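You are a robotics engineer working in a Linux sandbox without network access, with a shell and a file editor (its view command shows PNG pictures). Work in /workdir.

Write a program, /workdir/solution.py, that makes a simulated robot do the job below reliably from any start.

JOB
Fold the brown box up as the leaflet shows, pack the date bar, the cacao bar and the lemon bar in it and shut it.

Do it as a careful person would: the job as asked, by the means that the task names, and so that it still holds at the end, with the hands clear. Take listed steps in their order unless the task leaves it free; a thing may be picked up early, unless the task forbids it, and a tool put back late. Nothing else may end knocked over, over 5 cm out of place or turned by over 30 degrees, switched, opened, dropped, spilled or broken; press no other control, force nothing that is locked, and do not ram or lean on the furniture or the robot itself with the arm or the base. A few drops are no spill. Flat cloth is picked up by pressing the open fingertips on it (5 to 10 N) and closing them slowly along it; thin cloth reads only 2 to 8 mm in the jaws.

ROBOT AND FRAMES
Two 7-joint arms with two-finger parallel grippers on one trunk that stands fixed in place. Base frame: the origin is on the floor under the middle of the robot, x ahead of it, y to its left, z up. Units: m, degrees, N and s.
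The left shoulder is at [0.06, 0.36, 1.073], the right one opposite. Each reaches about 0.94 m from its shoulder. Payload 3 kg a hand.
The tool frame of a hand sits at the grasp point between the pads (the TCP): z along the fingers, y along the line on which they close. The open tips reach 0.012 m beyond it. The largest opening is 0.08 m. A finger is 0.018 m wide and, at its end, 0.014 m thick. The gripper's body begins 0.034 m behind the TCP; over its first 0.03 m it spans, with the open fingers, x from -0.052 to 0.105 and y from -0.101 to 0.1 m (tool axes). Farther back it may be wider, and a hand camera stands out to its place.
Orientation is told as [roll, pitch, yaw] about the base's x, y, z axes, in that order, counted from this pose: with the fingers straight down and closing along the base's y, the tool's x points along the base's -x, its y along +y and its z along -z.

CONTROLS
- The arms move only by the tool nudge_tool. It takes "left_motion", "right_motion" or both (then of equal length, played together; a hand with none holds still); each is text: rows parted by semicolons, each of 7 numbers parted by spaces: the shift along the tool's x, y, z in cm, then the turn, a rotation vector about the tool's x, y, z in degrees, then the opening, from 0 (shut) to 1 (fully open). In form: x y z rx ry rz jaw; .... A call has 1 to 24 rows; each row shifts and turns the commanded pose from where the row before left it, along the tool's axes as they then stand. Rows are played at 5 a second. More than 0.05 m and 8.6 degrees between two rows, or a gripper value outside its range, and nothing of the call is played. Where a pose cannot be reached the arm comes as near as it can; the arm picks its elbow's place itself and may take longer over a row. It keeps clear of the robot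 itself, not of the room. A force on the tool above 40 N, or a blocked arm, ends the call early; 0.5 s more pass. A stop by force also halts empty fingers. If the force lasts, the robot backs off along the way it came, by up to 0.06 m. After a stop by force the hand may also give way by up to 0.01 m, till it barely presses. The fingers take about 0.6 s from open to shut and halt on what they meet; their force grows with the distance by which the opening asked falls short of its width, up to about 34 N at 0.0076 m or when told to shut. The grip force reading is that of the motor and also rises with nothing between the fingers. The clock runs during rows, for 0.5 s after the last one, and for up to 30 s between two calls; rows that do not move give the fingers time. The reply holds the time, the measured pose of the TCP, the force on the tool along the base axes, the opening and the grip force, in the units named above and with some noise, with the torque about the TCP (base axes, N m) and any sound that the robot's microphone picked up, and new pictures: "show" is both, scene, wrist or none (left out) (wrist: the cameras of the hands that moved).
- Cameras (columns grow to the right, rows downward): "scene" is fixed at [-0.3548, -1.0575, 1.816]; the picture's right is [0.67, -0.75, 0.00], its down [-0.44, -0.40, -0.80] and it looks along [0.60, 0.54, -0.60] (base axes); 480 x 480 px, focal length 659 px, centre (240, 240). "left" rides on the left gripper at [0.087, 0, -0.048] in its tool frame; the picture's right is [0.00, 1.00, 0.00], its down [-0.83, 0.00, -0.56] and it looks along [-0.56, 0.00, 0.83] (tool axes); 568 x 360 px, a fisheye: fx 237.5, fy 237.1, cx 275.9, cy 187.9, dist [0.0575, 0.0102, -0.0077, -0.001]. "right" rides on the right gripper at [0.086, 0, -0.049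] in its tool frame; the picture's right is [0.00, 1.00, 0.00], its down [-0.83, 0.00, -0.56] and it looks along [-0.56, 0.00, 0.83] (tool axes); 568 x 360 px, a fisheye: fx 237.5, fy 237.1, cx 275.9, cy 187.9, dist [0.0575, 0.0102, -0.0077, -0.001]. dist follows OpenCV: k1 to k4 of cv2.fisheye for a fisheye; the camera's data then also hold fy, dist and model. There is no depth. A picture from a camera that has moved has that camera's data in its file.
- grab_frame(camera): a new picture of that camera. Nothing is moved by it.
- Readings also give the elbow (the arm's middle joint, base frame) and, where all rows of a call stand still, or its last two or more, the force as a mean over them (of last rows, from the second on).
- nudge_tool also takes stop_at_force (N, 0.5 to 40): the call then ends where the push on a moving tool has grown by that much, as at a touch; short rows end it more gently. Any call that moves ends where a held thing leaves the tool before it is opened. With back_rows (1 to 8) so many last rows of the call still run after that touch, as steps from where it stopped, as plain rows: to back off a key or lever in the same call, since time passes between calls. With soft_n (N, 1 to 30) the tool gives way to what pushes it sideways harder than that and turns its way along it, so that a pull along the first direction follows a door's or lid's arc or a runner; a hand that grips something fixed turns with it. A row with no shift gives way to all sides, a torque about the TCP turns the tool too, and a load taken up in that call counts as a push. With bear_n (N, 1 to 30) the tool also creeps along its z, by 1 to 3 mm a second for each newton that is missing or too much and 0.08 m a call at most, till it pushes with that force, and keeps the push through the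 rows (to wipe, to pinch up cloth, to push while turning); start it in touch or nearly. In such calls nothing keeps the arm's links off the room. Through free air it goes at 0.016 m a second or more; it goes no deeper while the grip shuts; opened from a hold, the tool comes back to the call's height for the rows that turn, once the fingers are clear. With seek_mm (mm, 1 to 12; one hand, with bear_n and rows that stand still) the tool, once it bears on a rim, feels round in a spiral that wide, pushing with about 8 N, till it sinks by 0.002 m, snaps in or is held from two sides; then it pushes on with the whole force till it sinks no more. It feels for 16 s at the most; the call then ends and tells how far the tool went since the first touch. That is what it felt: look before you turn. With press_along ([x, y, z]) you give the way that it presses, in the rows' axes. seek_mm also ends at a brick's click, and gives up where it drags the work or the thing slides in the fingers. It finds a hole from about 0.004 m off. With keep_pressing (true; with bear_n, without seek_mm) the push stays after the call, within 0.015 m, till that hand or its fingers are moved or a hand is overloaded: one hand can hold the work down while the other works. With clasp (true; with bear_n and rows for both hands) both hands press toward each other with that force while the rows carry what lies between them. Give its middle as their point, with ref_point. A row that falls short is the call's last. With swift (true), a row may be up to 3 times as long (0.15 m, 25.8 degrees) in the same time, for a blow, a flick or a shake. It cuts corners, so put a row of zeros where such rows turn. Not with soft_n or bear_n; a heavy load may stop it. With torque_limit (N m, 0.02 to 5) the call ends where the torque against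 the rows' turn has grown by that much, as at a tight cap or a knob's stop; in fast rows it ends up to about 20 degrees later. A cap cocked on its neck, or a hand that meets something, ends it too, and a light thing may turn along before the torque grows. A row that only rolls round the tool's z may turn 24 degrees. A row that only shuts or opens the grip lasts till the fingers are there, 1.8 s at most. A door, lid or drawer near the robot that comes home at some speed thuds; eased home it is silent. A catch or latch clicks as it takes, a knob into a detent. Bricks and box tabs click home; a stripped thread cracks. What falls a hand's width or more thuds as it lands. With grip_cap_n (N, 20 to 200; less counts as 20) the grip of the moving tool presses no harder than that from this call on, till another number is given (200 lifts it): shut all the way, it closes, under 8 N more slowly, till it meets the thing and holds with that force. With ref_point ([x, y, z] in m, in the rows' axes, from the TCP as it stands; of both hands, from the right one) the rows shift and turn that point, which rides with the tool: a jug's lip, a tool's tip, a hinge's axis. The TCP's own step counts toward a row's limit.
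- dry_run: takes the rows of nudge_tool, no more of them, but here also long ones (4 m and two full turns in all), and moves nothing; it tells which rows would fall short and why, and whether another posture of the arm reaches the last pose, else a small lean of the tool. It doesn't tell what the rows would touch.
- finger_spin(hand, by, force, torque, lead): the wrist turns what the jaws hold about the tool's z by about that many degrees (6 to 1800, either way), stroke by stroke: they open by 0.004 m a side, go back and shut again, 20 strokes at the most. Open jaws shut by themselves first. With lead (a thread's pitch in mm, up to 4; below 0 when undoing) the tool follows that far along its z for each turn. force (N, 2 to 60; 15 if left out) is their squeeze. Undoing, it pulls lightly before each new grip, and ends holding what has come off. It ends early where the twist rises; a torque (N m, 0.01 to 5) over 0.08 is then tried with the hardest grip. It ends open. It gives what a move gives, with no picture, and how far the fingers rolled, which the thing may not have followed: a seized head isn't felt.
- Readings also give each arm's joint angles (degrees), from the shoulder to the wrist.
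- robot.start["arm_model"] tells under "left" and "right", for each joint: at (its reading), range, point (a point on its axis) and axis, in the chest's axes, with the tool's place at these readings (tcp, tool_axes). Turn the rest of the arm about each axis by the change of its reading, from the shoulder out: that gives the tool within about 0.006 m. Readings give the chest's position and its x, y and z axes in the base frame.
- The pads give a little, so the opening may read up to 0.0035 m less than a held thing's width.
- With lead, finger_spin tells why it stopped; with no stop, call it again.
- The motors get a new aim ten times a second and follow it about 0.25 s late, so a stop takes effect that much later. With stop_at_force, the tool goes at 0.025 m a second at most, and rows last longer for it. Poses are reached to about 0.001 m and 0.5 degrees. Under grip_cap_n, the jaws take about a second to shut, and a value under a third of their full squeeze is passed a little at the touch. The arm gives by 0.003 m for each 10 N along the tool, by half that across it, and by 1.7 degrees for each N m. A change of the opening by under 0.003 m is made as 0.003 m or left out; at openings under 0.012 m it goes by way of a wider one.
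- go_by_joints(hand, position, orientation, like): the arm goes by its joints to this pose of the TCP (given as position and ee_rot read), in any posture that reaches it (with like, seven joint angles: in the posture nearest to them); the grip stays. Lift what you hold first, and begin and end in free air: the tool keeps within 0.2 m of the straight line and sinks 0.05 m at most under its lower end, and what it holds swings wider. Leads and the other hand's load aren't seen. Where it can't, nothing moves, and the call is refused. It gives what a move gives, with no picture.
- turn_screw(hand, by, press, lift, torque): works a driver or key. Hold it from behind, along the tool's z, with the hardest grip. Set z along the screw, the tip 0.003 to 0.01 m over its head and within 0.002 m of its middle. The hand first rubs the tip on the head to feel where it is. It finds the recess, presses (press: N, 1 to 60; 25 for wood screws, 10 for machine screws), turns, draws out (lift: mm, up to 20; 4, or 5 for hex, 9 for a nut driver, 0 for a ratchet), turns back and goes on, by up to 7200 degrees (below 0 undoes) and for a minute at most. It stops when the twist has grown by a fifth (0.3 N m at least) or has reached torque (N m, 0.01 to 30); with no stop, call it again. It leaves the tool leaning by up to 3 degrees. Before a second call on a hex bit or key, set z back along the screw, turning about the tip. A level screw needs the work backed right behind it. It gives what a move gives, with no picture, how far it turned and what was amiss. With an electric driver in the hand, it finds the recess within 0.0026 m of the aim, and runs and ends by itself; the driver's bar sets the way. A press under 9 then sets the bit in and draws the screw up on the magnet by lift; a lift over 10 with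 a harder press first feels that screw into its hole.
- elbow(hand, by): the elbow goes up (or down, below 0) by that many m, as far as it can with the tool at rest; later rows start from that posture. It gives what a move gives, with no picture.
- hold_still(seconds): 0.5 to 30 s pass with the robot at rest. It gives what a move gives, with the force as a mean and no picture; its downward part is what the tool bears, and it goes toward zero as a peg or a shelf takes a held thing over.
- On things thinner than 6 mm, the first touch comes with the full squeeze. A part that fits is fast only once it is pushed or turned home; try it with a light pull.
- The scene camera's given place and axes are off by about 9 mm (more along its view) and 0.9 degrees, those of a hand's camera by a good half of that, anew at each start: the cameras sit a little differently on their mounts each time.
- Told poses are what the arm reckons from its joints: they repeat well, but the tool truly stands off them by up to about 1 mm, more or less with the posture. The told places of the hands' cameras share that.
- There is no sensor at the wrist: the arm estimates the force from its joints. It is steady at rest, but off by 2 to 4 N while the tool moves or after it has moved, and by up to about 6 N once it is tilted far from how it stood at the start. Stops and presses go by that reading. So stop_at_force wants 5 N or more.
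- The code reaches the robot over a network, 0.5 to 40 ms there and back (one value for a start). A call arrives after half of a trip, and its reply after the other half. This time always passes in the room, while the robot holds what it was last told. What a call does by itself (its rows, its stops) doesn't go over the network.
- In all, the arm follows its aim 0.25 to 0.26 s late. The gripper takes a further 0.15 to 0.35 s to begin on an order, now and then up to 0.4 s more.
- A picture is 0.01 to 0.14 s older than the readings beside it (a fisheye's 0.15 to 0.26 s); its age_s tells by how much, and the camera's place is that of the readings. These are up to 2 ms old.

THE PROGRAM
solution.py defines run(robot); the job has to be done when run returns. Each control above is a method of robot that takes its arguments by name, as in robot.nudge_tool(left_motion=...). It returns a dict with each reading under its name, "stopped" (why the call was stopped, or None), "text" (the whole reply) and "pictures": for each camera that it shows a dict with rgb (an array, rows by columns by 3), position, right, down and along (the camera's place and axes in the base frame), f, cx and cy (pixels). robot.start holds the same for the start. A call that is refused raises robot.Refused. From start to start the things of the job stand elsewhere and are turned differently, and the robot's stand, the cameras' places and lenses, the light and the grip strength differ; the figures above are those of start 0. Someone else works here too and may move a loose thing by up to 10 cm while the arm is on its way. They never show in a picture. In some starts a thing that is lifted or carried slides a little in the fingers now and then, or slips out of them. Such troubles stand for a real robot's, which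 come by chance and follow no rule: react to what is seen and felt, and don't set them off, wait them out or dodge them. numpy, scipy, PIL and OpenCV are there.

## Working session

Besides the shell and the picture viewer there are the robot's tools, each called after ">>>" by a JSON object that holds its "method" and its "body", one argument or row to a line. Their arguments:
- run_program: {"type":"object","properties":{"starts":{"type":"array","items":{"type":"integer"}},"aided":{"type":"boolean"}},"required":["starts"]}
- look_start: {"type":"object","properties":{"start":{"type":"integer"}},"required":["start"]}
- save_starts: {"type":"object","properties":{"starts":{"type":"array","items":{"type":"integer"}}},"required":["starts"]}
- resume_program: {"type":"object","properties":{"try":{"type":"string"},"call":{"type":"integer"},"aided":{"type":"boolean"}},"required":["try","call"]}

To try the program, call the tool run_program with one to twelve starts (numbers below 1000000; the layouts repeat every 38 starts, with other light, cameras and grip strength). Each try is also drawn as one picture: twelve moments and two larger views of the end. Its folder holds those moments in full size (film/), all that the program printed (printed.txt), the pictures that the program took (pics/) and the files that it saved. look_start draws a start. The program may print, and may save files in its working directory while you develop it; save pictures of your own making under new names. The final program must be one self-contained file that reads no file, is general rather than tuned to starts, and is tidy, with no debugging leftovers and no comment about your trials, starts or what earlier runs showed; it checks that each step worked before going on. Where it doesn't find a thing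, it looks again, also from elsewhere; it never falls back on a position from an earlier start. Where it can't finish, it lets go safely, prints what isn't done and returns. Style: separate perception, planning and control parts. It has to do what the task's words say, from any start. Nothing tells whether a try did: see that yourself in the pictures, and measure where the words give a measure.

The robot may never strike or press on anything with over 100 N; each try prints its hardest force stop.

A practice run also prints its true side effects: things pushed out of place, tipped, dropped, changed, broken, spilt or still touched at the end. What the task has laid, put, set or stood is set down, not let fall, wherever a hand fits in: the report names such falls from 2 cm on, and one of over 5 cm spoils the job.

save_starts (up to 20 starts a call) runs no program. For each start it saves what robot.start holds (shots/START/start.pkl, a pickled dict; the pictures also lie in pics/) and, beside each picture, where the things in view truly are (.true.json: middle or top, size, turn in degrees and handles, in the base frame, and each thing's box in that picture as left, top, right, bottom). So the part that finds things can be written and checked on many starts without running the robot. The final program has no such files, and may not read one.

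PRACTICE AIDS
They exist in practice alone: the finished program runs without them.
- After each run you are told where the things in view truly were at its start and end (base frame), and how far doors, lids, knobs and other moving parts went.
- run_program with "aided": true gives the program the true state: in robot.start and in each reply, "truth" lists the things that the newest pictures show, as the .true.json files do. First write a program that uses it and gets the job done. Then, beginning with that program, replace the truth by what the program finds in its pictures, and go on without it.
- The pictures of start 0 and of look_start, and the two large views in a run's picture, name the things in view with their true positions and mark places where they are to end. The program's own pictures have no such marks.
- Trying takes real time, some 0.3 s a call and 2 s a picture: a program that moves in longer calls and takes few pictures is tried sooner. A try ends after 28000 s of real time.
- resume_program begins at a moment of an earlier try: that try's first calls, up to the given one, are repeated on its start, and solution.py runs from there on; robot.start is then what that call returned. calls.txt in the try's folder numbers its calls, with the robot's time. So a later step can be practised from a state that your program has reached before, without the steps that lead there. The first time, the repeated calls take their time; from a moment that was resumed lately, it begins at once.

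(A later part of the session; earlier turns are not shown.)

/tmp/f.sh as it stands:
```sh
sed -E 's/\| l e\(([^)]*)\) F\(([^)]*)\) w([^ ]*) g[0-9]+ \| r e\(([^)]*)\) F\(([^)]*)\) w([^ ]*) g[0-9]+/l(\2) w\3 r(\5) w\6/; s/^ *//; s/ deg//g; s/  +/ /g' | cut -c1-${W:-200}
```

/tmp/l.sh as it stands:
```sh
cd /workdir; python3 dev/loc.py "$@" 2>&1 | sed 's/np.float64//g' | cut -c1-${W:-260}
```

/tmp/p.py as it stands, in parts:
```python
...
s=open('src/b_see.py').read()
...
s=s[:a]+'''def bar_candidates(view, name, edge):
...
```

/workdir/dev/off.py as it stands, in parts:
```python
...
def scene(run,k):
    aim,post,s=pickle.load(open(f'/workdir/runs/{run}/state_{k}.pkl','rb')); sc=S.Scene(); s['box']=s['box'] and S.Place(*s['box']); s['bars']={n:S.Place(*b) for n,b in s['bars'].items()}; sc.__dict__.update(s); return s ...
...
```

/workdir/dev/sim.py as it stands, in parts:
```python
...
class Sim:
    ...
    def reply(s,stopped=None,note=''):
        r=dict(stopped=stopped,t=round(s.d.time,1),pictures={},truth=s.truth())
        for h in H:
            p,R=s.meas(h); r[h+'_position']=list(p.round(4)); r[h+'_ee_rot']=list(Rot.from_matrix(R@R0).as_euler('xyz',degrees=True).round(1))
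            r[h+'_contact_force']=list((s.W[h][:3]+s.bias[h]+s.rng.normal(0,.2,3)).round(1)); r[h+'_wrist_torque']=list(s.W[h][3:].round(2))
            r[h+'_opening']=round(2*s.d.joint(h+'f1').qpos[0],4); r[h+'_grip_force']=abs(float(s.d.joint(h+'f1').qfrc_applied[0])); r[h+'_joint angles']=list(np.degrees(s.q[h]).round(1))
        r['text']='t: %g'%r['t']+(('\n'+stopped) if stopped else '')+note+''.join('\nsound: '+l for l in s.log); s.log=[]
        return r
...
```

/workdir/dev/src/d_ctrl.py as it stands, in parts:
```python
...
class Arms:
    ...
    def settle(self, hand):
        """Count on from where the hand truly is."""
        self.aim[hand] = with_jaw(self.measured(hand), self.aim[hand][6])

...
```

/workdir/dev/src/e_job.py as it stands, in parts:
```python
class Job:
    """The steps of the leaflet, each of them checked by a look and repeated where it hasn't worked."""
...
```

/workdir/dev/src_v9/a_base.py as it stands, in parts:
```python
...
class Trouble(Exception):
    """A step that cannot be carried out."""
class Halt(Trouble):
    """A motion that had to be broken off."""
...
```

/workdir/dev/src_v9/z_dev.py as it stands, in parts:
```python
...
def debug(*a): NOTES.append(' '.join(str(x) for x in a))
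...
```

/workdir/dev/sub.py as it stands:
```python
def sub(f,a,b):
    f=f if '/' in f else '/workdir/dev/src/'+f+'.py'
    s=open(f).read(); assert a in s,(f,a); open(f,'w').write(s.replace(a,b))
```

```bash
cd /workdir/dev; python3 - <<'E'
from sub import sub
sub('d_ctrl','''        except self.robot.Refused as refusal:
            raise Trouble("the %s arm is stuck" % hand) from refusal
        self.strayed.discard(hand)
        self.settle(hand)''','''        except self.robot.Refused:
            debug("UNWIND REFUSED", hand) #dbg
            return
        debug("UNWOUND", hand, self.reply[hand + "_joint angles"]) #dbg
        self.strayed.discard(hand)''')
E
cat > /tmp/p1.py <<'E'
_rw=Job.release_wall; _n=[0]
def rw(self,*a):
    _n[0]+=1
    if _n[0]==3: raise Halt('injected')
    return _rw(self,*a)
Job.release_wall=rw
_b=Job.bring
Job.bring=lambda self,name,slack=20.: _b(self,name,slack)
E
cd /workdir; export OMP_NUM_THREADS=1; W=200 bash /tmp/l.sh 1 5 5 "verb=1,patch=open('/tmp/p1.py').read()" 2>&1 | grep -v "^      \." | W=150 bash /tmp/f.sh | grep -v "^gripped\|^freed\|^upright"
```

```text
== 5 rolling the front wall over the ears t 548.0
{'right_pad1_1|right_side': 12.3, 'right_pad1_2|right_side': 18.9, 'right_pad-1_1|right_side': 19.6, 'right_pad-1_2|right_side': 13.0}
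carried t 557.2 l(-0.1 -0.5 0.2) w-1.6 r(-0.9 -0.7 3.0) w3.0
{'right_pad1_1|right_side': 14.2, 'right_pad1_2|right_side': 18.1, 'right_pad-1_1|right_side': 17.7, 'right_pad-1_2|right_side': 13.9}
LOOK t 564 (640.4, -195.3, 163.3) err(0.0 0.0 0.0) ls=68/64/60 lbe=92/92/88 lfe=92/88/89 fw=38/32/32
{'right_pad1_1|right_side': 14.3, 'right_pad1_2|right_side': 17.4, 'right_pad-1_1|right_side': 17.7, 'right_pad-1_2|right_side': 14.6}
{'right_pad1_1|right_side': 12.9, 'right_pad1_2|right_side': 19.3, 'right_pad-1_1|right_side': 19.1, 'right_pad-1_2|right_side': 12.6}
lifted t 577.6 l(1.7 1.7 -0.0) w30.9 r(-1.5 -0.9 6.0) w3.0
{'right_pad1_1|right_side': 13.4, 'right_pad1_2|right_side': 18.7, 'right_pad-1_1|right_side': 18.5, 'right_pad-1_2|right_side': 13.2, 'inner_wall|lef
over t 579.7 l(1.7 8.7 9.1) w30.8 r(-1.8 -3.3 6.3) w3.0
{'right_pad1_1|right_side': 9.8, 'right_pad1_2|right_side': 22.1, 'right_pad-1_1|right_side': 22.1, 'right_pad-1_2|right_side': 9.9, 'front_wall|right
{'front_wall|right_front_ear': 3.3, 'right_front_ear|wall_top': 1.1, 'inner_wall|left_front_ear': 2.0, 'inner_wall|left_pad-1_1': 8.4}
{'right_front_ear|wall_top': 1.7, 'left_side|right_pad1_1': 11.9, 'left_side|right_pad1_2': 20.3, 'left_side|right_pad-1_1': 21.0, 'left_side|right_pa
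{'right_front_ear|wall_top': 1.5, 'left_side|right_pad1_1': 19.0, 'left_side|right_pad1_2': 12.6, 'left_side|right_pad-1_1': 13.0, 'left_side|right_pa
over t 588.0 l(-0.7 -1.7 8.5) w31.2 r(2.1 -0.6 2.1) w3.0
{'right_front_ear|wall_top': 1.4, 'left_side|right_pad1_1': 18.3, 'left_side|right_pad1_2': 13.3, 'left_side|right_pad-1_1': 13.7, 'left_side|right_pa
{'right_front_ear|wall_top': 1.4, 'left_front_ear|wall_top': 1.4, 'inner_wall|left_pad-1_1': 7.1}
{'right_pad1_1|right_side': 32.9, 'right_pad-1_2|right_side': 35.1, 'right_front_ear|wall_top': 17.3, 'left_front_ear|wall_top': 0.6, 'inner_wall|left
{'right_pad1_1|right_side': 14.6, 'right_pad1_2|right_side': 18.3, 'right_pad-1_1|right_side': 17.3, 'right_pad-1_2|right_side': 13.7, 'left_front_ear
> HALT injected
LOOK t 612 (650.7, -209.3, 162.1) err(-0.0 -0.3 0.1) lbe=92/92/87 wt=25/39/39
{'right_pad1_1|right_side': 13.5, 'right_pad1_2|right_side': 18.2, 'right_pad-1_1|right_side': 18.4, 'right_pad-1_2|right_side': 13.8}
carried t 619.2 l(0.2 -0.5 -0.1) w43.2 r(-0.6 -2.5 1.8) w3.0
{'right_pad1_1|right_side': 13.1, 'right_pad1_2|right_side': 18.8, 'right_pad-1_1|right_side': 18.8, 'right_pad-1_2|right_side': 13.2}
LOOK t 626 (640.2, -195.4, 163.4) err(-0.1 -0.2 -0.0) lbe=92/92/87 wt=25/39/38
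{'right_pad1_1|right_side': 14.1, 'right_pad1_2|right_side': 17.4, 'right_pad-1_1|right_side': 17.8, 'right_pad-1_2|right_side': 14.5}
{'right_pad1_1|right_side': 13.1, 'right_pad1_2|right_side': 19.1, 'right_pad-1_1|right_side': 18.8, 'right_pad-1_2|right_side': 12.8}
lifted t 640.0 l(0.7 2.5 0.2) w30.9 r(-1.4 0.2 6.9) w3.0
{'right_pad1_1|right_side': 13.7, 'right_pad1_2|right_side': 18.5, 'right_pad-1_1|right_side': 18.2, 'right_pad-1_2|right_side': 13.5, 'inner_wall|lef
over t 642.1 l(-0.6 9.5 12.0) w31.2 r(-1.3 -0.7 7.0) w3.0
{'right_pad1_1|right_side': 11.5, 'right_pad1_2|right_side': 20.5, 'right_pad-1_1|right_side': 20.5, 'right_pad-1_2|right_side': 11.4, 'front_wall|rig
{'front_wall|right_front_ear': 2.5, 'right_front_ear|wall_top': 1.4, 'inner_wall|left_front_ear': 2.9, 'front_wall|left_pad1_1': 2.3, 'inner_wall|left
{'right_front_ear|wall_top': 2.1, 'left_side|right_pad1_1': 8.7, 'left_side|right_pad1_2': 22.6, 'left_side|right_pad-1_1': 23.5, 'left_side|right_pad
{'right_front_ear|wall_top': 1.7, 'left_side|right_pad1_1': 20.4, 'left_side|right_pad1_2': 11.4, 'left_side|right_pad-1_1': 11.5, 'left_side|right_pa
over t 650.4 l(-0.6 -2.8 6.7) w31.2 r(-0.4 -0.5 1.7) w3.0
{'right_front_ear|wall_top': 1.5, 'left_side|right_pad1_1': 19.1, 'left_side|right_pad1_2': 12.8, 'left_side|right_pad-1_1': 12.8, 'left_side|right_pa
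{'right_front_ear|wall_top': 1.4, 'left_front_ear|wall_top': 1.5, 'inner_wall|left_pad-1_1': 6.4}
{'right_pad1_1|right_side': 33.2, 'right_pad-1_2|right_side': 34.9, 'right_front_ear|wall_top': 18.2, 'left_front_ear|wall_top': 0.6, 'inner_wall|left
{'right_pad1_1|right_side': 15.9, 'right_pad1_2|right_side': 17.3, 'right_pad-1_1|right_side': 16.1, 'right_pad-1_2|right_side': 14.6, 'left_front_ear
{'right_front_ear|wall_top': 1.7, 'left_front_ear|wall_top': 1.6, 'inner_wall|left_pad-1_1': 6.4}
down t 664.1 l(0.3 -2.3 6.0) w31.1 r(0.0 1.1 -0.1) w30.0
{'front_wall|right_front_ear': 0.6, 'right_front_ear|wall_top': 2.1, 'inner_wall|right_front_ear': 1.4, 'front_wall|left_front_ear': 0.9, 'left_front_
> sound: click
pinched t 666.4 l(0.6 -0.6 -0.1) w9.3 r(-0.2 1.3 0.0) w30.0
{'front_wall|right_front_ear': 0.5, 'right_front_ear|wall_top': 1.7, 'inner_wall|right_front_ear': 4.6, 'front_wall|left_front_ear': 0.5, 'left_front_
sunk t 668.5 l(-7.1 5.6 22.6) w9.3 r(-0.5 0.8 -0.4) w30.0
{'front_wall|right_front_ear': 0.4, 'right_front_ear|wall_top': 2.1, 'inner_wall|right_front_ear': 4.6, 'front_wall|left_front_ear': 0.4, 'left_front_
open t 670.4 l(-0.1 -0.1 -1.2) w30.0 r(0.1 1.2 -0.4) w30.0
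{'right_front_ear|wall_top': 1.5, 'left_front_ear|wall_top': 1.4}
seat t 674.0 l(-4.4 3.7 19.0) w-1.5 r(-0.1 1.1 -0.4) w30.0
{'right_front_ear|wall_top': 2.1, 'left_front_ear|wall_top': 2.1, 'left_pad1_0|wall_top': 10.7, 'left_pad1_1|wall_top': 6.9}
pinched t 680.1 l(0.4 0.3 1.4) w9.3 r(-0.4 1.4 -0.4) w30.0
{'front_wall|right_front_ear': 0.6, 'right_front_ear|wall_top': 1.5, 'inner_wall|right_front_ear': 4.6, 'front_wall|left_front_ear': 0.6, 'left_front_
sunk t 682.2 l(-7.5 6.7 24.5) w9.3 r(-0.3 1.5 -0.0) w30.0
{'front_wall|right_front_ear': 0.6, 'right_front_ear|wall_top': 1.5, 'inner_wall|right_front_ear': 4.6, 'front_wall|left_front_ear': 0.6, 'left_front_
open t 684.1 l(-0.2 0.4 -0.6) w30.0 r(-0.4 0.9 0.1) w30.0
{'right_front_ear|wall_top': 1.5, 'left_front_ear|wall_top': 1.4}
seat t 687.7 l(-4.8 3.9 18.9) w-1.5 r(-0.6 1.3 0.0) w30.0
{'front_wall|right_front_ear': 0.5, 'right_front_ear|wall_top': 2.0, 'front_wall|left_front_ear': 0.5, 'left_front_ear|wall_top': 2.0, 'left_pad1_0|wa
pinched t 693.8 l(-1.0 -0.2 1.2) w9.3 r(-0.2 1.2 -0.5) w30.0
{'front_wall|right_front_ear': 0.8, 'right_front_ear|wall_top': 1.4, 'inner_wall|right_front_ear': 4.6, 'front_wall|left_front_ear': 0.8, 'left_front_
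sunk t 695.9 l(-8.1 6.2 26.5) w9.3 r(0.2 1.2 -0.5) w30.0
{'front_wall|right_front_ear': 0.6, 'right_front_ear|wall_top': 1.8, 'inner_wall|right_front_ear': 4.7, 'front_wall|left_front_ear': 0.6, 'left_front_
open t 697.8 l(-0.5 0.7 -0.2) w30.0 r(-0.5 1.6 -0.1) w30.0
{'right_front_ear|wall_top': 1.4, 'left_front_ear|wall_top': 1.4}
seat t 701.4 l(-4.2 2.9 18.4) w-1.5 r(-0.1 1.2 -0.0) w30.0
{'front_wall|right_front_ear': 0.6, 'right_front_ear|wall_top': 2.0, 'front_wall|left_front_ear': 0.6, 'left_front_ear|wall_top': 1.9, 'left_pad1_0|wa
LOOK t 710 (637.5, -194.6, 163.4) err(0.0 0.2 -0.0) lbe=92/92/86 rbe=92/92/87
-- hand gap (16, 587.6, 'left_body', 'right_wrist') arm gap (82, 587.6, (5, 4), '35,64,-1,60,32,50,-1', '-4,43,12,105,5,27,-73') touch {} maxF 28
sim t 710 real 42 {'rs': 89, 'ls': 89, 'rfe': 90, 'lfe': 90, 'rbe': 87, 'lbe': 86, 'fw': 90, 'wt': 90, 'iw': 90, 'bw': 0, 'l': 0, 'rw': 0, 'lw': 0, 'f
```

```bash
cd /workdir/dev; python3 - <<'E'
from sub import sub
sub('e_job','self.scene.bends.get("wall top", 0) > 35','self.scene.fitted["wall top"] > 35')
E
cd /workdir; export OMP_NUM_THREADS=1; W=200 bash /tmp/l.sh 1 5 5 "verb=1,patch=open('/tmp/p1.py').read()" 2>&1 | grep -v "^      \." | W=150 bash /tmp/f.sh | grep -v "^gripped\|^freed\|^upright\|^{" | sed -n '7,16p;$p'
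```

```text
> HALT injected
LOOK t 612 (651.2, -209.8, 161.9) err(-0.1 -0.1 -0.0) lbe=92/92/87 wt=25/39/38
carried t 619.2 l(-0.3 -0.7 0.8) w43.2 r(-0.4 -2.5 2.0) w3.0
LOOK t 626 (640.2, -195.3, 163.3) err(-0.2 -0.1 0.0) lbe=92/92/87 wt=25/38/38
lifted t 640.0 l(1.8 3.2 1.4) w31.0 r(-1.2 0.3 6.0) w3.0
over t 641.9 l(1.1 9.4 7.7) w30.8 r(-1.5 -2.0 6.3) w3.0
over t 650.2 l(-1.1 -1.5 7.7) w31.2 r(0.7 -0.7 1.8) w3.0
down t 663.9 l(0.6 -2.3 5.5) w31.1 r(-1.0 1.6 -0.4) w30.0
> sound: click
pinched t 666.2 l(0.4 -0.6 0.7) w9.3 r(-0.5 1.8 -0.7) w30.0
sim t 710 real 38 {'rs': 89, 'ls': 89, 'rfe': 90, 'lfe': 90, 'rbe': 87, 'lbe': 86, 'fw': 90, 'wt': 90, 'iw': 90, 'bw': 0, 'l': 0, 'rw': 0, 'lw': 0, 'f
```

```bash
cd /workdir; python3 dev/loc.py build 0 99 1; cat > /tmp/s.sh <<'E'
# summary of a run: s.sh NNN
for d in /workdir/runs/$1_start*; do s=${d##*start}; echo "#### $s ($((s%38))) $(grep -c LOOK $d/log.txt) looks; last: $(grep '^==' $d/log.txt | tail -1 | cut -c1-50)"; grep -E "^  > (left|right|stop|HALT)|^==|TROUBLE|UNW|PULL" $d/log.txt | grep -v "HALT stopped\|HALT a pose" | grep -B1 -v "^==" | grep -v "^--" | sed -E 's/out of reach, approached as far as the arm can//; s/\(the readings.*//; s/^ *\. .*(UNW[A-Z]* [A-Za-z]*).*/  \1/; s/^ *\. .*(PULL[^;]*).*/  \1/; s/^(== [0-9]).* t /\1 t /; s/ +/ /g' | cut -c1-120 | tr '\n' '|'; echo; done
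E
```

```text
(no output)
```

>>> {"method": "run_program", "body": {
  "starts": [89,84,87,109,111,108,110,79,92,101,106,80],
  "aided": true
}}

```text
start 89: the program ran to its end; ended at 656 s after 340 calls; force stops 1, the hardest at 40 N; side effects: none; picture: runs/032_start89/film.png
truly, at the start (base frame, m): brown box middle [0.722, -0.226, 0.741], turned 167.0 degrees; date bar middle [0.597, -0.035, 0.749], turned 76.0 degrees; brown box inside top [0.722, -0.228, 0.743], turned 167.0 degrees; cacao bar middle [0.87, 0.085, 0.749], turned -105.0 degrees; lemon bar middle [0.717, 0.002, 0.749], turned -170.0 degrees; pothos cutting middle [0.669, 0.185, 0.824], turned -20.0 degrees; pothos cutting middle [0.723, 0.185, 0.824], turned 20.0 degrees; glass tube middle [0.669, 0.275, 0.813], turned -90.0 degrees; brown box right back ear middle [0.601, -0.292, 0.741], turned to 0.0 degrees (shut 90.0, open 0.0); pothos cutting middle [0.777, 0.185, 0.824], turned -5.0 degrees; brown box right lid wing middle [0.589, -0.383, 0.741], turned to 0.0 degrees (shut 90.0, open 0.0); glass tube middle [0.723, 0.275, 0.813], turned -90.0 degrees; brown box right side middle [0.622, -0.202, 0.741], turned to 0.0 degrees (shut 90.0, open 0.0); cutting holder middle [0.75, 0.185, 0.777], turned -90.0 degrees; brown box back wall middle [0.701, -0.317, 0.741], turned to -0.0 degrees (shut 90.0, open 0.0); brown box lid middle [0.68, -0.402, 0.741], turned to 0.0 degrees (shut 90.0, open 0.0)
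truly, at the end (base frame, m): brown box middle [0.604, -0.182, 0.741], turned 163.0 degrees; date bar middle [0.555, -0.167, 0.752], turned -15.0 degrees; brown box inside top [0.604, -0.184, 0.743], turned 163.0 degrees; cacao bar middle [0.87, 0.085, 0.749], turned -105.0 degrees; lemon bar middle [0.717, 0.002, 0.749], turned -170.0 degrees; brown box lid flap middle [0.538, -0.4, 0.84], turned to 61.4 degrees (shut 90.0, open 0.0); pothos cutting middle [0.669, 0.185, 0.824], turned -20.0 degrees; brown box lid middle [0.555, -0.344, 0.792], turned to -0.4 degrees (shut 90.0, open 0.0); pothos cutting middle [0.723, 0.185, 0.824], turned 20.0 degrees; brown box left lid wing middle [0.63, -0.361, 0.808], turned to 88.7 degrees (shut 90.0, open 0.0); brown box right lid wing middle [0.482, -0.316, 0.808], turned to 88.3 degrees (shut 90.0, open 0.0); glass tube middle [0.669, 0.275, 0.813], turned -90.0 degrees; brown box right front ear middle [0.572, -0.101, 0.763], turned to 89.5 degrees (shut 90.0, open 0.0); glass tube middle [0.723, 0.275, 0.813], turned -90.0 degrees; pothos cutting middle [0.777, 0.185, 0.824], turned -5.0 degrees; brown box wall top middle [0.624, -0.117, 0.785], turned to 83.6 degrees (shut 90.0, open 0.0)
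truly, parts that move: brown box right back ear turns from 90 (shut) to 0 (open) degrees: 0 at the start, -3.3 to 172 on the way, 91.7 at the end; brown box right lid wing turns from 90 (shut) to 0 (open) degrees: 0 at the start, 0 to 172 on the way, 88.3 at the end; brown box right side turns from 90 (shut) to 0 (open) degrees: 0 at the start, 0 to 136.5 on the way, 89.8 at the end; brown box back wall turns from 90 (shut) to 0 (open) degrees: -0 at the start, -1.5 to 82.7 on the way, 27.8 at the end; brown box lid turns from 90 (shut) to 0 (open) degrees: 0 at the start, -2.6 to 13.3 on the way, -0.4 at the end; brown box front wall turns from 90 (shut) to 0 (open) degrees: -0 at the start, -0 to 92.5 on the way, 89.3 at the end; brown box right front ear turns from 90 (shut) to 0 (open) degrees: -0 at the start, -3.3 to 172 on the way, 89.5 at the end; brown box left side turns from 90 (shut) to 0 (open) degrees: 0 at the start, 0 to 137.7 on the way, 88.7 at the end
TROUBLE 8 the cacao bar cannot be reached

start 84: the program ran to its end; ended at 760 s after 400 calls; force stops 0; side effects: none; picture: runs/032_start84/film.png
truly, at the start (base frame, m): brown box middle [0.713, -0.129, 0.741], turned -162.0 degrees; date bar middle [0.659, 0.159, 0.749], turned -159.0 degrees; brown box inside top [0.714, -0.13, 0.743], turned -162.0 degrees; cacao bar middle [0.788, 0.049, 0.749], turned -103.0 degrees; lemon bar middle [0.912, 0.134, 0.749], turned 139.0 degrees; pothos cutting middle [0.669, 0.285, 0.824], turned -20.0 degrees; pothos cutting middle [0.723, 0.285, 0.824], turned 20.0 degrees; pothos cutting middle [0.777, 0.285, 0.824], turned -5.0 degrees; glass tube middle [0.669, 0.375, 0.813], turned -90.0 degrees; glass tube middle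 [0.723, 0.375, 0.813], turned -90.0 degrees; cutting holder middle [0.75, 0.285, 0.777], turned -90.0 degrees; pothos cutting middle [0.831, 0.285, 0.824], turned 10.0 degrees; glass tube middle [0.777, 0.375, 0.813], turned -90.0 degrees; tube holder middle [0.75, 0.375, 0.755], turned -90.0 degrees; glass tube middle [0.831, 0.375, 0.813], turned -90.0 degrees; brown box inner wall middle [0.668, 0.007, 0.741], turned to 0.0 degrees (shut 90.0, open 0.0)
truly, at the end (base frame, m): brown box middle [0.605, -0.145, 0.741], turned 163.0 degrees; date bar middle [0.551, -0.131, 0.752], turned 163.0 degrees; brown box inside top [0.605, -0.146, 0.743], turned 163.0 degrees; cacao bar middle [0.654, -0.162, 0.752], turned 164.0 degrees; lemon bar middle [0.603, -0.145, 0.752], turned 163.0 degrees; pothos cutting middle [0.669, 0.285, 0.824], turned -20.0 degrees; pothos cutting middle [0.723, 0.285, 0.824], turned 20.0 degrees; glass tube middle [0.669, 0.375, 0.813], turned -90.0 degrees; cutting holder middle [0.75, 0.285, 0.777], turned -90.0 degrees; pothos cutting middle [0.777, 0.285, 0.824], turned -5.0 degrees; glass tube middle [0.723, 0.375, 0.813], turned -90.0 degrees; brown box wall top middle [0.625, -0.079, 0.785], turned to 87.2 degrees (shut 90.0, open 0.0); brown box front wall middle [0.626, -0.076, 0.763], turned to 89.3 degrees (shut 90.0, open 0.0); brown box inner wall middle [0.624, -0.083, 0.764], turned to 91.8 degrees (shut 90.0, open 0.0); brown box right side middle [0.527, -0.121, 0.763], turned to 89.9 degrees (shut 90.0, open 0.0); glass tube middle [0.777, 0.375, 0.813], turned -90.0 degrees
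truly, parts that move: brown box inner wall turns from 90 (shut) to 0 (open) degrees: 0 at the start, 0 to 108.5 on the way, 91.8 at the end; brown box wall top turns from 90 (shut) to 0 (open) degrees: -0 at the start, -0 to 97.9 on the way, 87.2 at the end; brown box right front ear turns from 90 (shut) to 0 (open) degrees: -0 at the start, -0.1 to 172 on the way, 89.5 at the end; brown box front wall turns from 90 (shut) to 0 (open) degrees: -0 at the start, -0 to 92.6 on the way, 89.3 at the end; brown box right side turns from 90 (shut) to 0 (open) degrees: 0 at the start, 0 to 134.1 on the way, 89.9 at the end; brown box back wall turns from 90 (shut) to 0 (open) degrees: -0 at the start, -1.4 to 90.7 on the way, 87.6 at the end; brown box right back ear turns from 90 (shut) to 0 (open) degrees: 0 at the start, -0.2 to 172 on the way, 89.4 at the end; brown box left side turns from 90 (shut) to 0 (open) degrees: 0 at the start, 0 to 137.2 on the way, 89.6 at the end

start 87: the program ran to its end; ended at 783 s after 408 calls; force stops 0; side effects: none; picture: runs/032_start87/film.png
truly, at the start (base frame, m): brown box middle [0.741, -0.163, 0.741], turned 19.0 degrees; date bar middle [0.849, 0.137, 0.749], turned -32.0 degrees; brown box inside top [0.74, -0.162, 0.743], turned 19.0 degrees; cacao bar middle [0.628, 0.21, 0.749], turned -114.0 degrees; lemon bar middle [0.851, 0.26, 0.749], turned -100.0 degrees; pothos cutting middle [0.669, 0.385, 0.824], turned -20.0 degrees; pothos cutting middle [0.723, 0.385, 0.824], turned 20.0 degrees; brown box left front ear middle [0.675, -0.287, 0.741], turned to -0.0 degrees (shut 90.0, open 0.0); brown box left side middle [0.643, -0.198, 0.741], turned to 0.0 degrees (shut 90.0, open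 0.0); glass tube middle [0.669, 0.475, 0.813], turned -90.0 degrees; pothos cutting middle [0.777, 0.385, 0.824], turned -5.0 degrees; brown box lid flap middle [0.652, 0.086, 0.741], turned to 0.0 degrees (shut 90.0, open 0.0); brown box left back ear middle [0.613, -0.11, 0.741], turned to 0.0 degrees (shut 90.0, open 0.0); cutting holder middle [0.75, 0.385, 0.777], turned -90.0 degrees; glass tube middle [0.723, 0.475, 0.813], turned -90.0 degrees; brown box front wall middle [0.772, -0.251, 0.741], turned to -0.0 degrees (shut 90.0, open 0.0)
truly, at the end (base frame, m): brown box middle [0.605, -0.145, 0.741], turned 164.0 degrees; brown box inside top [0.605, -0.146, 0.743], turned 164.0 degrees; lemon bar middle [0.606, -0.145, 0.752], turned 164.0 degrees; pothos cutting middle [0.669, 0.385, 0.824], turned -20.0 degrees; pothos cutting middle [0.723, 0.385, 0.824], turned 20.0 degrees; brown box wall top middle [0.625, -0.079, 0.785], turned to 86.7 degrees (shut 90.0, open 0.0); brown box front wall middle [0.626, -0.076, 0.763], turned to 89.3 degrees (shut 90.0, open 0.0); brown box inner wall middle [0.624, -0.082, 0.764], turned to 92.3 degrees (shut 90.0, open 0.0); brown box right side middle [0.527, -0.122, 0.763], turned to 89.6 degrees (shut 90.0, open 0.0); brown box right lid wing middle [0.529, -0.127, 0.765], turned to 87.7 degrees (shut 90.0, open 0.0); cutting holder middle [0.75, 0.385, 0.777], turned -90.0 degrees; pothos cutting middle [0.777, 0.385, 0.824], turned -5.0 degrees; brown box back wall middle [0.585, -0.214, 0.763], turned to 87.8 degrees (shut 90.0, open 0.0); brown box lid middle [0.603, -0.151, 0.781], turned to 95.0 degrees (shut 90.0, open 0.0); pothos cutting middle [0.831, 0.385, 0.824], turned 10.0 degrees; tube holder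 middle [0.75, 0.475, 0.755], turned -90.0 degrees
truly, parts that move: brown box left front ear turns from 90 (shut) to 0 (open) degrees: -0 at the start, -1.9 to 172 on the way, 89.5 at the end; brown box left side turns from 90 (shut) to 0 (open) degrees: 0 at the start, 0 to 135.3 on the way, 89.6 at the end; brown box lid flap turns from 90 (shut) to 0 (open) degrees: 0 at the start, 0 to 124.6 on the way, 84.6 at the end; brown box left back ear turns from 90 (shut) to 0 (open) degrees: 0 at the start, -1.8 to 172 on the way, 89.6 at the end; brown box front wall turns from 90 (shut) to 0 (open) degrees: -0 at the start, -0.1 to 92.3 on the way, 89.3 at the end; brown box left lid wing turns from 90 (shut) to 0 (open) degrees: 0 at the start, 0 to 172 on the way, 88.6 at the end; brown box lid turns from 90 (shut) to 0 (open) degrees: 0 at the start, -1.3 to 95 on the way, 95 at the end; brown box right lid wing turns from 90 (shut) to 0 (open) degrees: 0 at the start, 0 to 172 on the way, 87.7 at the end

start 109: the program ran to its end; ended at 565 s after 289 calls; force stops 0; side effects: none; picture: runs/032_start109/film.png
truly, at the start (base frame, m): brown box middle [0.702, -0.223, 0.741], turned 175.0 degrees; date bar middle [0.893, 0.084, 0.749], turned -59.0 degrees; brown box inside top [0.701, -0.224, 0.743], turned 175.0 degrees; cacao bar middle [0.681, 0.068, 0.749], turned -83.0 degrees; lemon bar middle [0.698, -0.02, 0.749], turned -68.0 degrees; pothos cutting middle [0.669, 0.185, 0.824], turned -20.0 degrees; glass tube middle [0.669, 0.275, 0.813], turned -90.0 degrees; pothos cutting middle [0.723, 0.185, 0.824], turned 20.0 degrees; glass tube middle [0.723, 0.275, 0.813], turned -90.0 degrees; pothos cutting middle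 [0.777, 0.185, 0.824], turned -5.0 degrees; cutting holder middle [0.75, 0.185, 0.777], turned -90.0 degrees; glass tube middle [0.777, 0.275, 0.813], turned -90.0 degrees; brown box right back ear middle [0.591, -0.306, 0.741], turned to 0.0 degrees (shut 90.0, open 0.0); brown box right lid wing middle [0.593, -0.398, 0.741], turned to 0.0 degrees (shut 90.0, open 0.0); tube holder middle [0.75, 0.275, 0.755], turned -90.0 degrees; pothos cutting middle [0.831, 0.185, 0.824], turned 10.0 degrees
truly, at the end (base frame, m): brown box middle [0.605, -0.169, 0.741], turned 163.0 degrees; date bar middle [0.893, 0.084, 0.749], turned -59.0 degrees; brown box inside top [0.604, -0.171, 0.743], turned 163.0 degrees; cacao bar middle [0.681, 0.068, 0.749], turned -83.0 degrees; lemon bar middle [0.698, -0.02, 0.749], turned -68.0 degrees; pothos cutting middle [0.723, 0.185, 0.824], turned 20.0 degrees; pothos cutting middle [0.777, 0.185, 0.824], turned -5.0 degrees; pothos cutting middle [0.669, 0.185, 0.824], turned -20.0 degrees; brown box lid flap middle [0.538, -0.389, 0.838], turned to 60.4 degrees (shut 90.0, open 0.0); pothos cutting middle [0.831, 0.185, 0.824], turned 10.0 degrees; cutting holder middle [0.75, 0.185, 0.777], turned -90.0 degrees; glass tube middle [0.723, 0.275, 0.813], turned -90.0 degrees; glass tube middle [0.777, 0.275, 0.813], turned -90.0 degrees; glass tube middle [0.669, 0.275, 0.813], turned -90.0 degrees; glass tube middle [0.831, 0.275, 0.813], turned -90.0 degrees; brown box left lid wing middle [0.631, -0.349, 0.807], turned to 89.2 degrees (shut 90.0, open 0.0)
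truly, parts that move: brown box right back ear turns from 90 (shut) to 0 (open) degrees: 0 at the start, -2 to 172 on the way, 92.6 at the end; brown box right lid wing turns from 90 (shut) to 0 (open) degrees: 0 at the start, 0 to 172 on the way, 88.1 at the end; brown box right side turns from 90 (shut) to 0 (open) degrees: 0 at the start, 0 to 135.7 on the way, 89.8 at the end; brown box back wall turns from 90 (shut) to 0 (open) degrees: -0 at the start, -1.6 to 83.3 on the way, 27.2 at the end; brown box lid turns from 90 (shut) to 0 (open) degrees: 0 at the start, -1.9 to 12.9 on the way, -0.5 at the end; brown box front wall turns from 90 (shut) to 0 (open) degrees: -0 at the start, -0 to 92.8 on the way, 89.3 at the end; brown box right front ear turns from 90 (shut) to 0 (open) degrees: -0 at the start, -2 to 172 on the way, 89.5 at the end; brown box left side turns from 90 (shut) to 0 (open) degrees: 0 at the start, 0 to 134.8 on the way, 88.7 at the end
TROUBLE 8 the date bar cannot be reached

start 111: the program ran to its end; ended at 773 s after 396 calls; force stops 0; side effects: none; picture: runs/032_start111/film.png
truly, at the start (base frame, m): brown box middle [0.691, -0.288, 0.741], turned 160.0 degrees; date bar middle [0.612, -0.012, 0.749], turned 148.0 degrees; brown box inside top [0.69, -0.289, 0.743], turned 160.0 degrees; cacao bar middle [0.763, 0.019, 0.749], turned 116.0 degrees; lemon bar middle [0.871, 0.051, 0.749], turned -175.0 degrees; pothos cutting middle [0.669, 0.185, 0.824], turned -20.0 degrees; pothos cutting middle [0.723, 0.185, 0.824], turned 20.0 degrees; pothos cutting middle [0.777, 0.185, 0.824], turned -5.0 degrees; glass tube middle [0.669, 0.275, 0.813], turned -90.0 degrees; glass tube middle [0.723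, 0.275, 0.813], turned -90.0 degrees; cutting holder middle [0.75, 0.185, 0.777], turned -90.0 degrees; pothos cutting middle [0.831, 0.185, 0.824], turned 10.0 degrees; glass tube middle [0.777, 0.275, 0.813], turned -90.0 degrees; brown box right back ear middle [0.563, -0.34, 0.741], turned to 0.0 degrees (shut 90.0, open 0.0); brown box right lid wing middle [0.541, -0.43, 0.741], turned to 0.0 degrees (shut 90.0, open 0.0); brown box back wall middle [0.659, -0.376, 0.741], turned to -0.0 degrees (shut 90.0, open 0.0)
truly, at the end (base frame, m): brown box middle [0.604, -0.18, 0.741], turned 163.0 degrees; date bar middle [0.556, -0.166, 0.752], turned 163.0 degrees; brown box inside top [0.603, -0.182, 0.743], turned 163.0 degrees; lemon bar middle [0.606, -0.179, 0.752], turned 164.0 degrees; pothos cutting middle [0.669, 0.185, 0.824], turned -20.0 degrees; glass tube middle [0.669, 0.275, 0.813], turned -90.0 degrees; pothos cutting middle [0.723, 0.185, 0.824], turned 20.0 degrees; glass tube middle [0.723, 0.275, 0.813], turned -90.0 degrees; cutting holder middle [0.75, 0.185, 0.777], turned -90.0 degrees; pothos cutting middle [0.777, 0.185, 0.824], turned -5.0 degrees; glass tube middle [0.777, 0.275, 0.813], turned -90.0 degrees; tube holder middle [0.75, 0.275, 0.755], turned -90.0 degrees; brown box back wall middle [0.583, -0.25, 0.763], turned to 87.1 degrees (shut 90.0, open 0.0); pothos cutting middle [0.831, 0.185, 0.824], turned 10.0 degrees; brown box wall top middle [0.623, -0.114, 0.785], turned to 86.1 degrees (shut 90.0, open 0.0); brown box left back ear middle [0.639, -0.262, 0.763], turned to 89.3 degrees (shut 90.0, open 0.0)
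truly, parts that move: brown box right back ear turns from 90 (shut) to 0 (open) degrees: 0 at the start, -3.7 to 172 on the way, 89.3 at the end; brown box right lid wing turns from 90 (shut) to 0 (open) degrees: 0 at the start, 0 to 172 on the way, 88.2 at the end; brown box back wall turns from 90 (shut) to 0 (open) degrees: -0 at the start, -1.4 to 90.7 on the way, 87.1 at the end; brown box right side turns from 90 (shut) to 0 (open) degrees: 0 at the start, 0 to 136.6 on the way, 89.9 at the end; brown box lid turns from 90 (shut) to 0 (open) degrees: 0 at the start, -0.9 to 94.4 on the way, 94.4 at the end; brown box left side turns from 90 (shut) to 0 (open) degrees: 0 at the start, 0 to 138.2 on the way, 89.5 at the end; brown box front wall turns from 90 (shut) to 0 (open) degrees: -0 at the start, -0.1 to 92.3 on the way, 89.3 at the end; brown box left back ear turns from 90 (shut) to 0 (open) degrees: 0 at the start, -6.4 to 172 on the way, 89.3 at the end

start 108: the program ran to its end; ended at 773 s after 394 calls; force stops 0; side effects: none; picture: runs/032_start108/film.png
truly, at the start (base frame, m): brown box middle [0.697, -0.259, 0.741], turned -19.0 degrees; date bar middle [0.61, 0.131, 0.749], turned 32.0 degrees; brown box inside top [0.698, -0.258, 0.743], turned -19.0 degrees; cacao bar middle [0.865, 0.111, 0.749], turned 104.0 degrees; lemon bar middle [0.722, 0.112, 0.749], turned -8.0 degrees; pothos cutting middle [0.669, 0.235, 0.824], turned -20.0 degrees; brown box left front ear middle [0.569, -0.316, 0.741], turned to -0.0 degrees (shut 90.0, open 0.0); glass tube middle [0.669, 0.325, 0.813], turned -90.0 degrees; pothos cutting middle [0.723, 0.235, 0.824], turned 20.0 degrees; brown box left side middle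 [0.6, -0.226, 0.741], turned to 0.0 degrees (shut 90.0, open 0.0); glass tube middle [0.723, 0.325, 0.813], turned -90.0 degrees; brown box front wall middle [0.667, -0.347, 0.741], turned to -0.0 degrees (shut 90.0, open 0.0); brown box wall top middle [0.659, -0.371, 0.741], turned to -0.0 degrees (shut 90.0, open 0.0); brown box inner wall middle [0.651, -0.394, 0.741], turned to 0.0 degrees (shut 90.0, open 0.0); pothos cutting middle [0.777, 0.235, 0.824], turned -5.0 degrees; glass tube middle [0.777, 0.325, 0.813], turned -90.0 degrees
truly, at the end (base frame, m): brown box middle [0.605, -0.144, 0.741], turned 163.0 degrees; date bar middle [0.555, -0.13, 0.752], turned -19.0 degrees; brown box inside top [0.605, -0.146, 0.743], turned 163.0 degrees; cacao bar middle [0.655, -0.16, 0.752], turned -15.0 degrees; lemon bar middle [0.605, -0.145, 0.752], turned -17.0 degrees; pothos cutting middle [0.669, 0.235, 0.824], turned -20.0 degrees; pothos cutting middle [0.723, 0.235, 0.824], turned 20.0 degrees; glass tube middle [0.669, 0.325, 0.813], turned -90.0 degrees; glass tube middle [0.723, 0.325, 0.813], turned -90.0 degrees; cutting holder middle [0.75, 0.235, 0.777], turned -90.0 degrees; pothos cutting middle [0.777, 0.235, 0.824], turned -5.0 degrees; brown box wall top middle [0.625, -0.079, 0.785], turned to 88.2 degrees (shut 90.0, open 0.0); brown box front wall middle [0.626, -0.075, 0.763], turned to 89.3 degrees (shut 90.0, open 0.0); brown box inner wall middle [0.624, -0.082, 0.764], turned to 90.8 degrees (shut 90.0, open 0.0); glass tube middle [0.777, 0.325, 0.813], turned -90.0 degrees; tube holder middle [0.75, 0.325, 0.755], turned -90.0 degrees
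truly, parts that move: brown box left front ear turns from 90 (shut) to 0 (open) degrees: -0 at the start, -2.7 to 172 on the way, 89.5 at the end; brown box left side turns from 90 (shut) to 0 (open) degrees: 0 at the start, 0 to 136 on the way, 89.7 at the end; brown box front wall turns from 90 (shut) to 0 (open) degrees: -0 at the start, -0.1 to 92.6 on the way, 89.3 at the end; brown box wall top turns from 90 (shut) to 0 (open) degrees: -0 at the start, -0 to 98.1 on the way, 88.2 at the end; brown box inner wall turns from 90 (shut) to 0 (open) degrees: 0 at the start, 0 to 100.3 on the way, 90.8 at the end; brown box left back ear turns from 90 (shut) to 0 (open) degrees: 0 at the start, -2.7 to 172 on the way, 89.6 at the end; brown box back wall turns from 90 (shut) to 0 (open) degrees: -0 at the start, -1.3 to 90.6 on the way, 87.3 at the end; brown box left lid wing turns from 90 (shut) to 0 (open) degrees: 0 at the start, 0 to 172 on the way, 88.2 at the end

start 110: the program ran to its end; ended at 773 s after 397 calls; force stops 0; side effects: none; picture: runs/032_start110/film.png
truly, at the start (base frame, m): brown box middle [0.72, -0.237, 0.741], turned -175.0 degrees; date bar middle [0.608, -0.034, 0.749], turned 72.0 degrees; brown box inside top [0.72, -0.238, 0.743], turned -175.0 degrees; cacao bar middle [0.778, 0.115, 0.749], turned -82.0 degrees; lemon bar middle [0.763, -0.042, 0.749], turned 83.0 degrees; pothos cutting middle [0.669, 0.185, 0.824], turned -20.0 degrees; glass tube middle [0.669, 0.275, 0.813], turned -90.0 degrees; pothos cutting middle [0.723, 0.185, 0.824], turned 20.0 degrees; glass tube middle [0.723, 0.275, 0.813], turned -90.0 degrees; pothos cutting middle [0.777, 0.185, 0.824], turned -5.0 degrees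; glass tube middle [0.777, 0.275, 0.813], turned -90.0 degrees; cutting holder middle [0.75, 0.185, 0.777], turned -90.0 degrees; pothos cutting middle [0.831, 0.185, 0.824], turned 10.0 degrees; glass tube middle [0.831, 0.275, 0.813], turned -90.0 degrees; tube holder middle [0.75, 0.275, 0.755], turned -90.0 degrees; brown box right back ear middle [0.625, -0.338, 0.741], turned to 0.0 degrees (shut 90.0, open 0.0)
truly, at the end (base frame, m): brown box middle [0.606, -0.181, 0.741], turned 163.0 degrees; date bar middle [0.555, -0.162, 0.752], turned -22.0 degrees; brown box inside top [0.605, -0.182, 0.743], turned 163.0 degrees; cacao bar middle [0.657, -0.195, 0.752], turned 158.0 degrees; lemon bar middle [0.605, -0.178, 0.752], turned -18.0 degrees; pothos cutting middle [0.669, 0.185, 0.824], turned -20.0 degrees; glass tube middle [0.669, 0.275, 0.813], turned -90.0 degrees; pothos cutting middle [0.723, 0.185, 0.824], turned 20.0 degrees; glass tube middle [0.723, 0.275, 0.813], turned -90.0 degrees; cutting holder middle [0.75, 0.185, 0.777], turned -90.0 degrees; pothos cutting middle [0.777, 0.185, 0.824], turned -5.0 degrees; glass tube middle [0.777, 0.275, 0.813], turned -90.0 degrees; tube holder middle [0.75, 0.275, 0.755], turned -90.0 degrees; brown box right front ear middle [0.574, -0.099, 0.763], turned to 89.5 degrees (shut 90.0, open 0.0); pothos cutting middle [0.831, 0.185, 0.824], turned 10.0 degrees; brown box back wall middle [0.584, -0.249, 0.763], turned to 88.5 degrees (shut 90.0, open 0.0)
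truly, parts that move: brown box right back ear turns from 90 (shut) to 0 (open) degrees: 0 at the start, -2.3 to 172.1 on the way, 89.5 at the end; brown box right side turns from 90 (shut) to 0 (open) degrees: 0 at the start, 0 to 135.8 on the way, 89.9 at the end; brown box back wall turns from 90 (shut) to 0 (open) degrees: -0 at the start, -1.4 to 90.6 on the way, 88.5 at the end; brown box right lid wing turns from 90 (shut) to 0 (open) degrees: 0 at the start, 0 to 172 on the way, 88 at the end; brown box right front ear turns from 90 (shut) to 0 (open) degrees: -0 at the start, -2.3 to 172 on the way, 89.5 at the end; brown box front wall turns from 90 (shut) to 0 (open) degrees: -0 at the start, -0.1 to 91.9 on the way, 89.3 at the end; brown box wall top turns from 90 (shut) to 0 (open) degrees: -0 at the start, -0 to 94.9 on the way, 84.5 at the end; brown box left side turns from 90 (shut) to 0 (open) degrees: 0 at the start, 0 to 136.6 on the way, 89.5 at the end

start 79: the program ran to its end; ended at 922 s after 473 calls; force stops 0; side effects: none; picture: runs/032_start79/film.png
truly, at the start (base frame, m): brown box middle [0.736, -0.271, 0.741], turned 151.0 degrees; date bar middle [0.596, 0.132, 0.749], turned 150.0 degrees; brown box inside top [0.736, -0.273, 0.743], turned 151.0 degrees; cacao bar middle [0.81, 0.029, 0.749], turned 3.0 degrees; lemon bar middle [0.609, 0.006, 0.749], turned 179.0 degrees; pothos cutting middle [0.669, 0.235, 0.824], turned -20.0 degrees; pothos cutting middle [0.723, 0.235, 0.824], turned 20.0 degrees; brown box right lid wing middle [0.565, -0.386, 0.741], turned to 0.0 degrees (shut 90.0, open 0.0); brown box right back ear middle [0.601, -0.302, 0.741], turned to 0.0 degrees (shut 90.0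, open 0.0); glass tube middle [0.669, 0.325, 0.813], turned -90.0 degrees; pothos cutting middle [0.777, 0.235, 0.824], turned -5.0 degrees; brown box lid middle [0.648, -0.429, 0.741], turned to 0.0 degrees (shut 90.0, open 0.0); cutting holder middle [0.75, 0.235, 0.777], turned -90.0 degrees; brown box lid flap middle [0.607, -0.502, 0.741], turned to 0.0 degrees (shut 90.0, open 0.0); brown box back wall middle [0.691, -0.353, 0.741], turned to -0.0 degrees (shut 90.0, open 0.0); glass tube middle [0.723, 0.325, 0.813], turned -90.0 degrees
truly, at the end (base frame, m): brown box middle [0.606, -0.16, 0.741], turned 164.0 degrees; date bar middle [0.554, -0.144, 0.752], turned 163.0 degrees; brown box inside top [0.605, -0.162, 0.743], turned 164.0 degrees; cacao bar middle [0.655, -0.177, 0.752], turned -16.0 degrees; lemon bar middle [0.605, -0.158, 0.752], turned 163.0 degrees; pothos cutting middle [0.669, 0.235, 0.824], turned -20.0 degrees; pothos cutting middle [0.723, 0.235, 0.824], turned 20.0 degrees; glass tube middle [0.669, 0.325, 0.813], turned -90.0 degrees; glass tube middle [0.723, 0.325, 0.813], turned -90.0 degrees; cutting holder middle [0.75, 0.235, 0.777], turned -90.0 degrees; pothos cutting middle [0.777, 0.235, 0.824], turned -5.0 degrees; brown box wall top middle [0.625, -0.094, 0.785], turned to 83.6 degrees (shut 90.0, open 0.0); glass tube middle [0.777, 0.325, 0.813], turned -90.0 degrees; tube holder middle [0.75, 0.325, 0.755], turned -90.0 degrees; brown box front wall middle [0.626, -0.091, 0.763], turned to 89.3 degrees (shut 90.0, open 0.0); brown box inner wall middle [0.624, -0.098, 0.764], turned to 95.4 degrees (shut 90.0, open 0.0)
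truly, parts that move: brown box right lid wing turns from 90 (shut) to 0 (open) degrees: 0 at the start, 0 to 172 on the way, 87.7 at the end; brown box right back ear turns from 90 (shut) to 0 (open) degrees: 0 at the start, -3.4 to 172 on the way, 90 at the end; brown box lid turns from 90 (shut) to 0 (open) degrees: 0 at the start, -1.6 to 93.4 on the way, 93.4 at the end; brown box lid flap turns from 90 (shut) to 0 (open) degrees: 0 at the start, 0 to 120 on the way, 86.5 at the end; brown box back wall turns from 90 (shut) to 0 (open) degrees: -0 at the start, -1.6 to 90.6 on the way, 88.8 at the end; brown box right side turns from 90 (shut) to 0 (open) degrees: 0 at the start, 0 to 136.5 on the way, 89.6 at the end; brown box front wall turns from 90 (shut) to 0 (open) degrees: -0 at the start, -0.1 to 92.7 on the way, 89.3 at the end; brown box right front ear turns from 90 (shut) to 0 (open) degrees: -0 at the start, -3.4 to 172 on the way, 89.5 at the end

start 92: the program ran to its end; ended at 62 s after 46 calls; force stops 0; side effects: none; picture: runs/032_start92/film.png
truly, at the start (base frame, m): brown box middle [0.64, -0.278, 0.741], turned 172.0 degrees; date bar middle [0.623, 0.004, 0.749], turned 21.0 degrees; brown box inside top [0.64, -0.279, 0.743], turned 172.0 degrees; cacao bar middle [0.686, 0.106, 0.749], turned -66.0 degrees; lemon bar middle [0.834, 0.048, 0.749], turned 36.0 degrees; pothos cutting middle [0.669, 0.185, 0.824], turned -20.0 degrees; brown box right side middle [0.538, -0.264, 0.741], turned to 0.0 degrees (shut 90.0, open 0.0); pothos cutting middle [0.723, 0.185, 0.824], turned 20.0 degrees; brown box right back ear middle [0.526, -0.356, 0.741], turned to 0.0 degrees (shut 90.0, open 0.0);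 glass tube middle [0.669, 0.275, 0.813], turned -90.0 degrees; pothos cutting middle [0.777, 0.185, 0.824], turned -5.0 degrees; brown box right front ear middle [0.551, -0.169, 0.741], turned to -0.0 degrees (shut 90.0, open 0.0); glass tube middle [0.723, 0.275, 0.813], turned -90.0 degrees; brown box back wall middle [0.627, -0.37, 0.741], turned to -0.0 degrees (shut 90.0, open 0.0); brown box front wall middle [0.653, -0.185, 0.741], turned to -0.0 degrees (shut 90.0, open 0.0); glass tube middle [0.777, 0.275, 0.813], turned -90.0 degrees
truly, at the end (base frame, m): brown box middle [0.64, -0.278, 0.741], turned 172.0 degrees; date bar middle [0.623, 0.004, 0.749], turned 21.0 degrees; brown box inside top [0.64, -0.279, 0.743], turned 172.0 degrees; cacao bar middle [0.686, 0.106, 0.749], turned -66.0 degrees; lemon bar middle [0.834, 0.048, 0.749], turned 36.0 degrees; pothos cutting middle [0.669, 0.185, 0.824], turned -20.0 degrees; glass tube middle [0.669, 0.275, 0.813], turned -90.0 degrees; brown box right lid wing middle [0.523, -0.447, 0.741], turned to 0.0 degrees (shut 90.0, open 0.0); pothos cutting middle [0.723, 0.185, 0.824], turned 20.0 degrees; brown box lid flap middle [0.604, -0.54, 0.741], turned to 0.0 degrees (shut 90.0, open 0.0); brown box lid middle [0.615, -0.457, 0.741], turned to -0.0 degrees (shut 90.0, open 0.0); glass tube middle [0.723, 0.275, 0.813], turned -90.0 degrees; brown box right back ear middle [0.526, -0.356, 0.741], turned to 0.0 degrees (shut 90.0, open 0.0); pothos cutting middle [0.777, 0.185, 0.824], turned -5.0 degrees; cutting holder middle [0.75, 0.185, 0.777], turned -90.0 degrees; brown box back wall middle [0.627, -0.37, 0.741], turned to -0.0 degrees (shut 90.0, open 0.0)
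truly, parts that move: brown box right side turns from 90 (shut) to 0 (open) degrees: 0 at the start, 0 to 0 on the way, 0 at the end; brown box right back ear turns from 90 (shut) to 0 (open) degrees: 0 at the start, 0 to 0 on the way, 0 at the end; brown box right front ear turns from 90 (shut) to 0 (open) degrees: -0 at the start, -0 to -0 on the way, -0 at the end; brown box back wall turns from 90 (shut) to 0 (open) degrees: -0 at the start, -0 to -0 on the way, -0 at the end; brown box front wall turns from 90 (shut) to 0 (open) degrees: -0 at the start, -0 to -0 on the way, -0 at the end; brown box left side turns from 90 (shut) to 0 (open) degrees: 0 at the start, 0 to 0 on the way, 0 at the end; brown box left back ear turns from 90 (shut) to 0 (open) degrees: 0 at the start, 0 to 0 on the way, 0 at the end; brown box left front ear turns from 90 (shut) to 0 (open) degrees: -0 at the start, -0 to -0 on the way, -0 at the end
TROUBLE 0 the box cannot be found

start 101: the program ran to its end; ended at 766 s after 390 calls; force stops 0; side effects: none; picture: runs/032_start101/film.png
truly, at the start (base frame, m): brown box middle [0.694, -0.221, 0.741], turned -176.0 degrees; date bar middle [0.715, 0.141, 0.749], turned -177.0 degrees; brown box inside top [0.695, -0.222, 0.743], turned -176.0 degrees; cacao bar middle [0.78, 0.011, 0.749], turned 103.0 degrees; lemon bar middle [0.857, 0.118, 0.749], turned 29.0 degrees; pothos cutting middle [0.669, 0.235, 0.824], turned -20.0 degrees; pothos cutting middle [0.723, 0.235, 0.824], turned 20.0 degrees; glass tube middle [0.669, 0.325, 0.813], turned -90.0 degrees; glass tube middle [0.723, 0.325, 0.813], turned -90.0 degrees; pothos cutting middle [0.777, 0.235, 0.824], turned -5.0 degrees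; brown box right back ear middle [0.599, -0.321, 0.741], turned to 0.0 degrees (shut 90.0, open 0.0); glass tube middle [0.777, 0.325, 0.813], turned -90.0 degrees; brown box right side middle [0.592, -0.229, 0.741], turned to 0.0 degrees (shut 90.0, open 0.0); cutting holder middle [0.75, 0.235, 0.777], turned -90.0 degrees; pothos cutting middle [0.831, 0.235, 0.824], turned 10.0 degrees; brown box right lid wing middle [0.616, -0.411, 0.741], turned to 0.0 degrees (shut 90.0, open 0.0)
truly, at the end (base frame, m): brown box middle [0.605, -0.145, 0.741], turned 163.0 degrees; date bar middle [0.556, -0.127, 0.752], turned 155.0 degrees; brown box inside top [0.605, -0.146, 0.743], turned 163.0 degrees; cacao bar middle [0.655, -0.16, 0.752], turned -14.0 degrees; lemon bar middle [0.605, -0.145, 0.752], turned -17.0 degrees; pothos cutting middle [0.669, 0.235, 0.824], turned -20.0 degrees; pothos cutting middle [0.723, 0.235, 0.824], turned 20.0 degrees; cutting holder middle [0.75, 0.235, 0.777], turned -90.0 degrees; pothos cutting middle [0.777, 0.235, 0.824], turned -5.0 degrees; brown box wall top middle [0.625, -0.079, 0.785], turned to 88.1 degrees (shut 90.0, open 0.0); brown box front wall middle [0.626, -0.076, 0.763], turned to 89.3 degrees (shut 90.0, open 0.0); glass tube middle [0.777, 0.325, 0.813], turned -90.0 degrees; brown box inner wall middle [0.624, -0.083, 0.764], turned to 90.9 degrees (shut 90.0, open 0.0); brown box lid flap middle [0.623, -0.087, 0.762], turned to 84.5 degrees (shut 90.0, open 0.0); tube holder middle [0.75, 0.325, 0.755], turned -90.0 degrees; brown box right side middle [0.527, -0.122, 0.763], turned to 89.8 degrees (shut 90.0, open 0.0)
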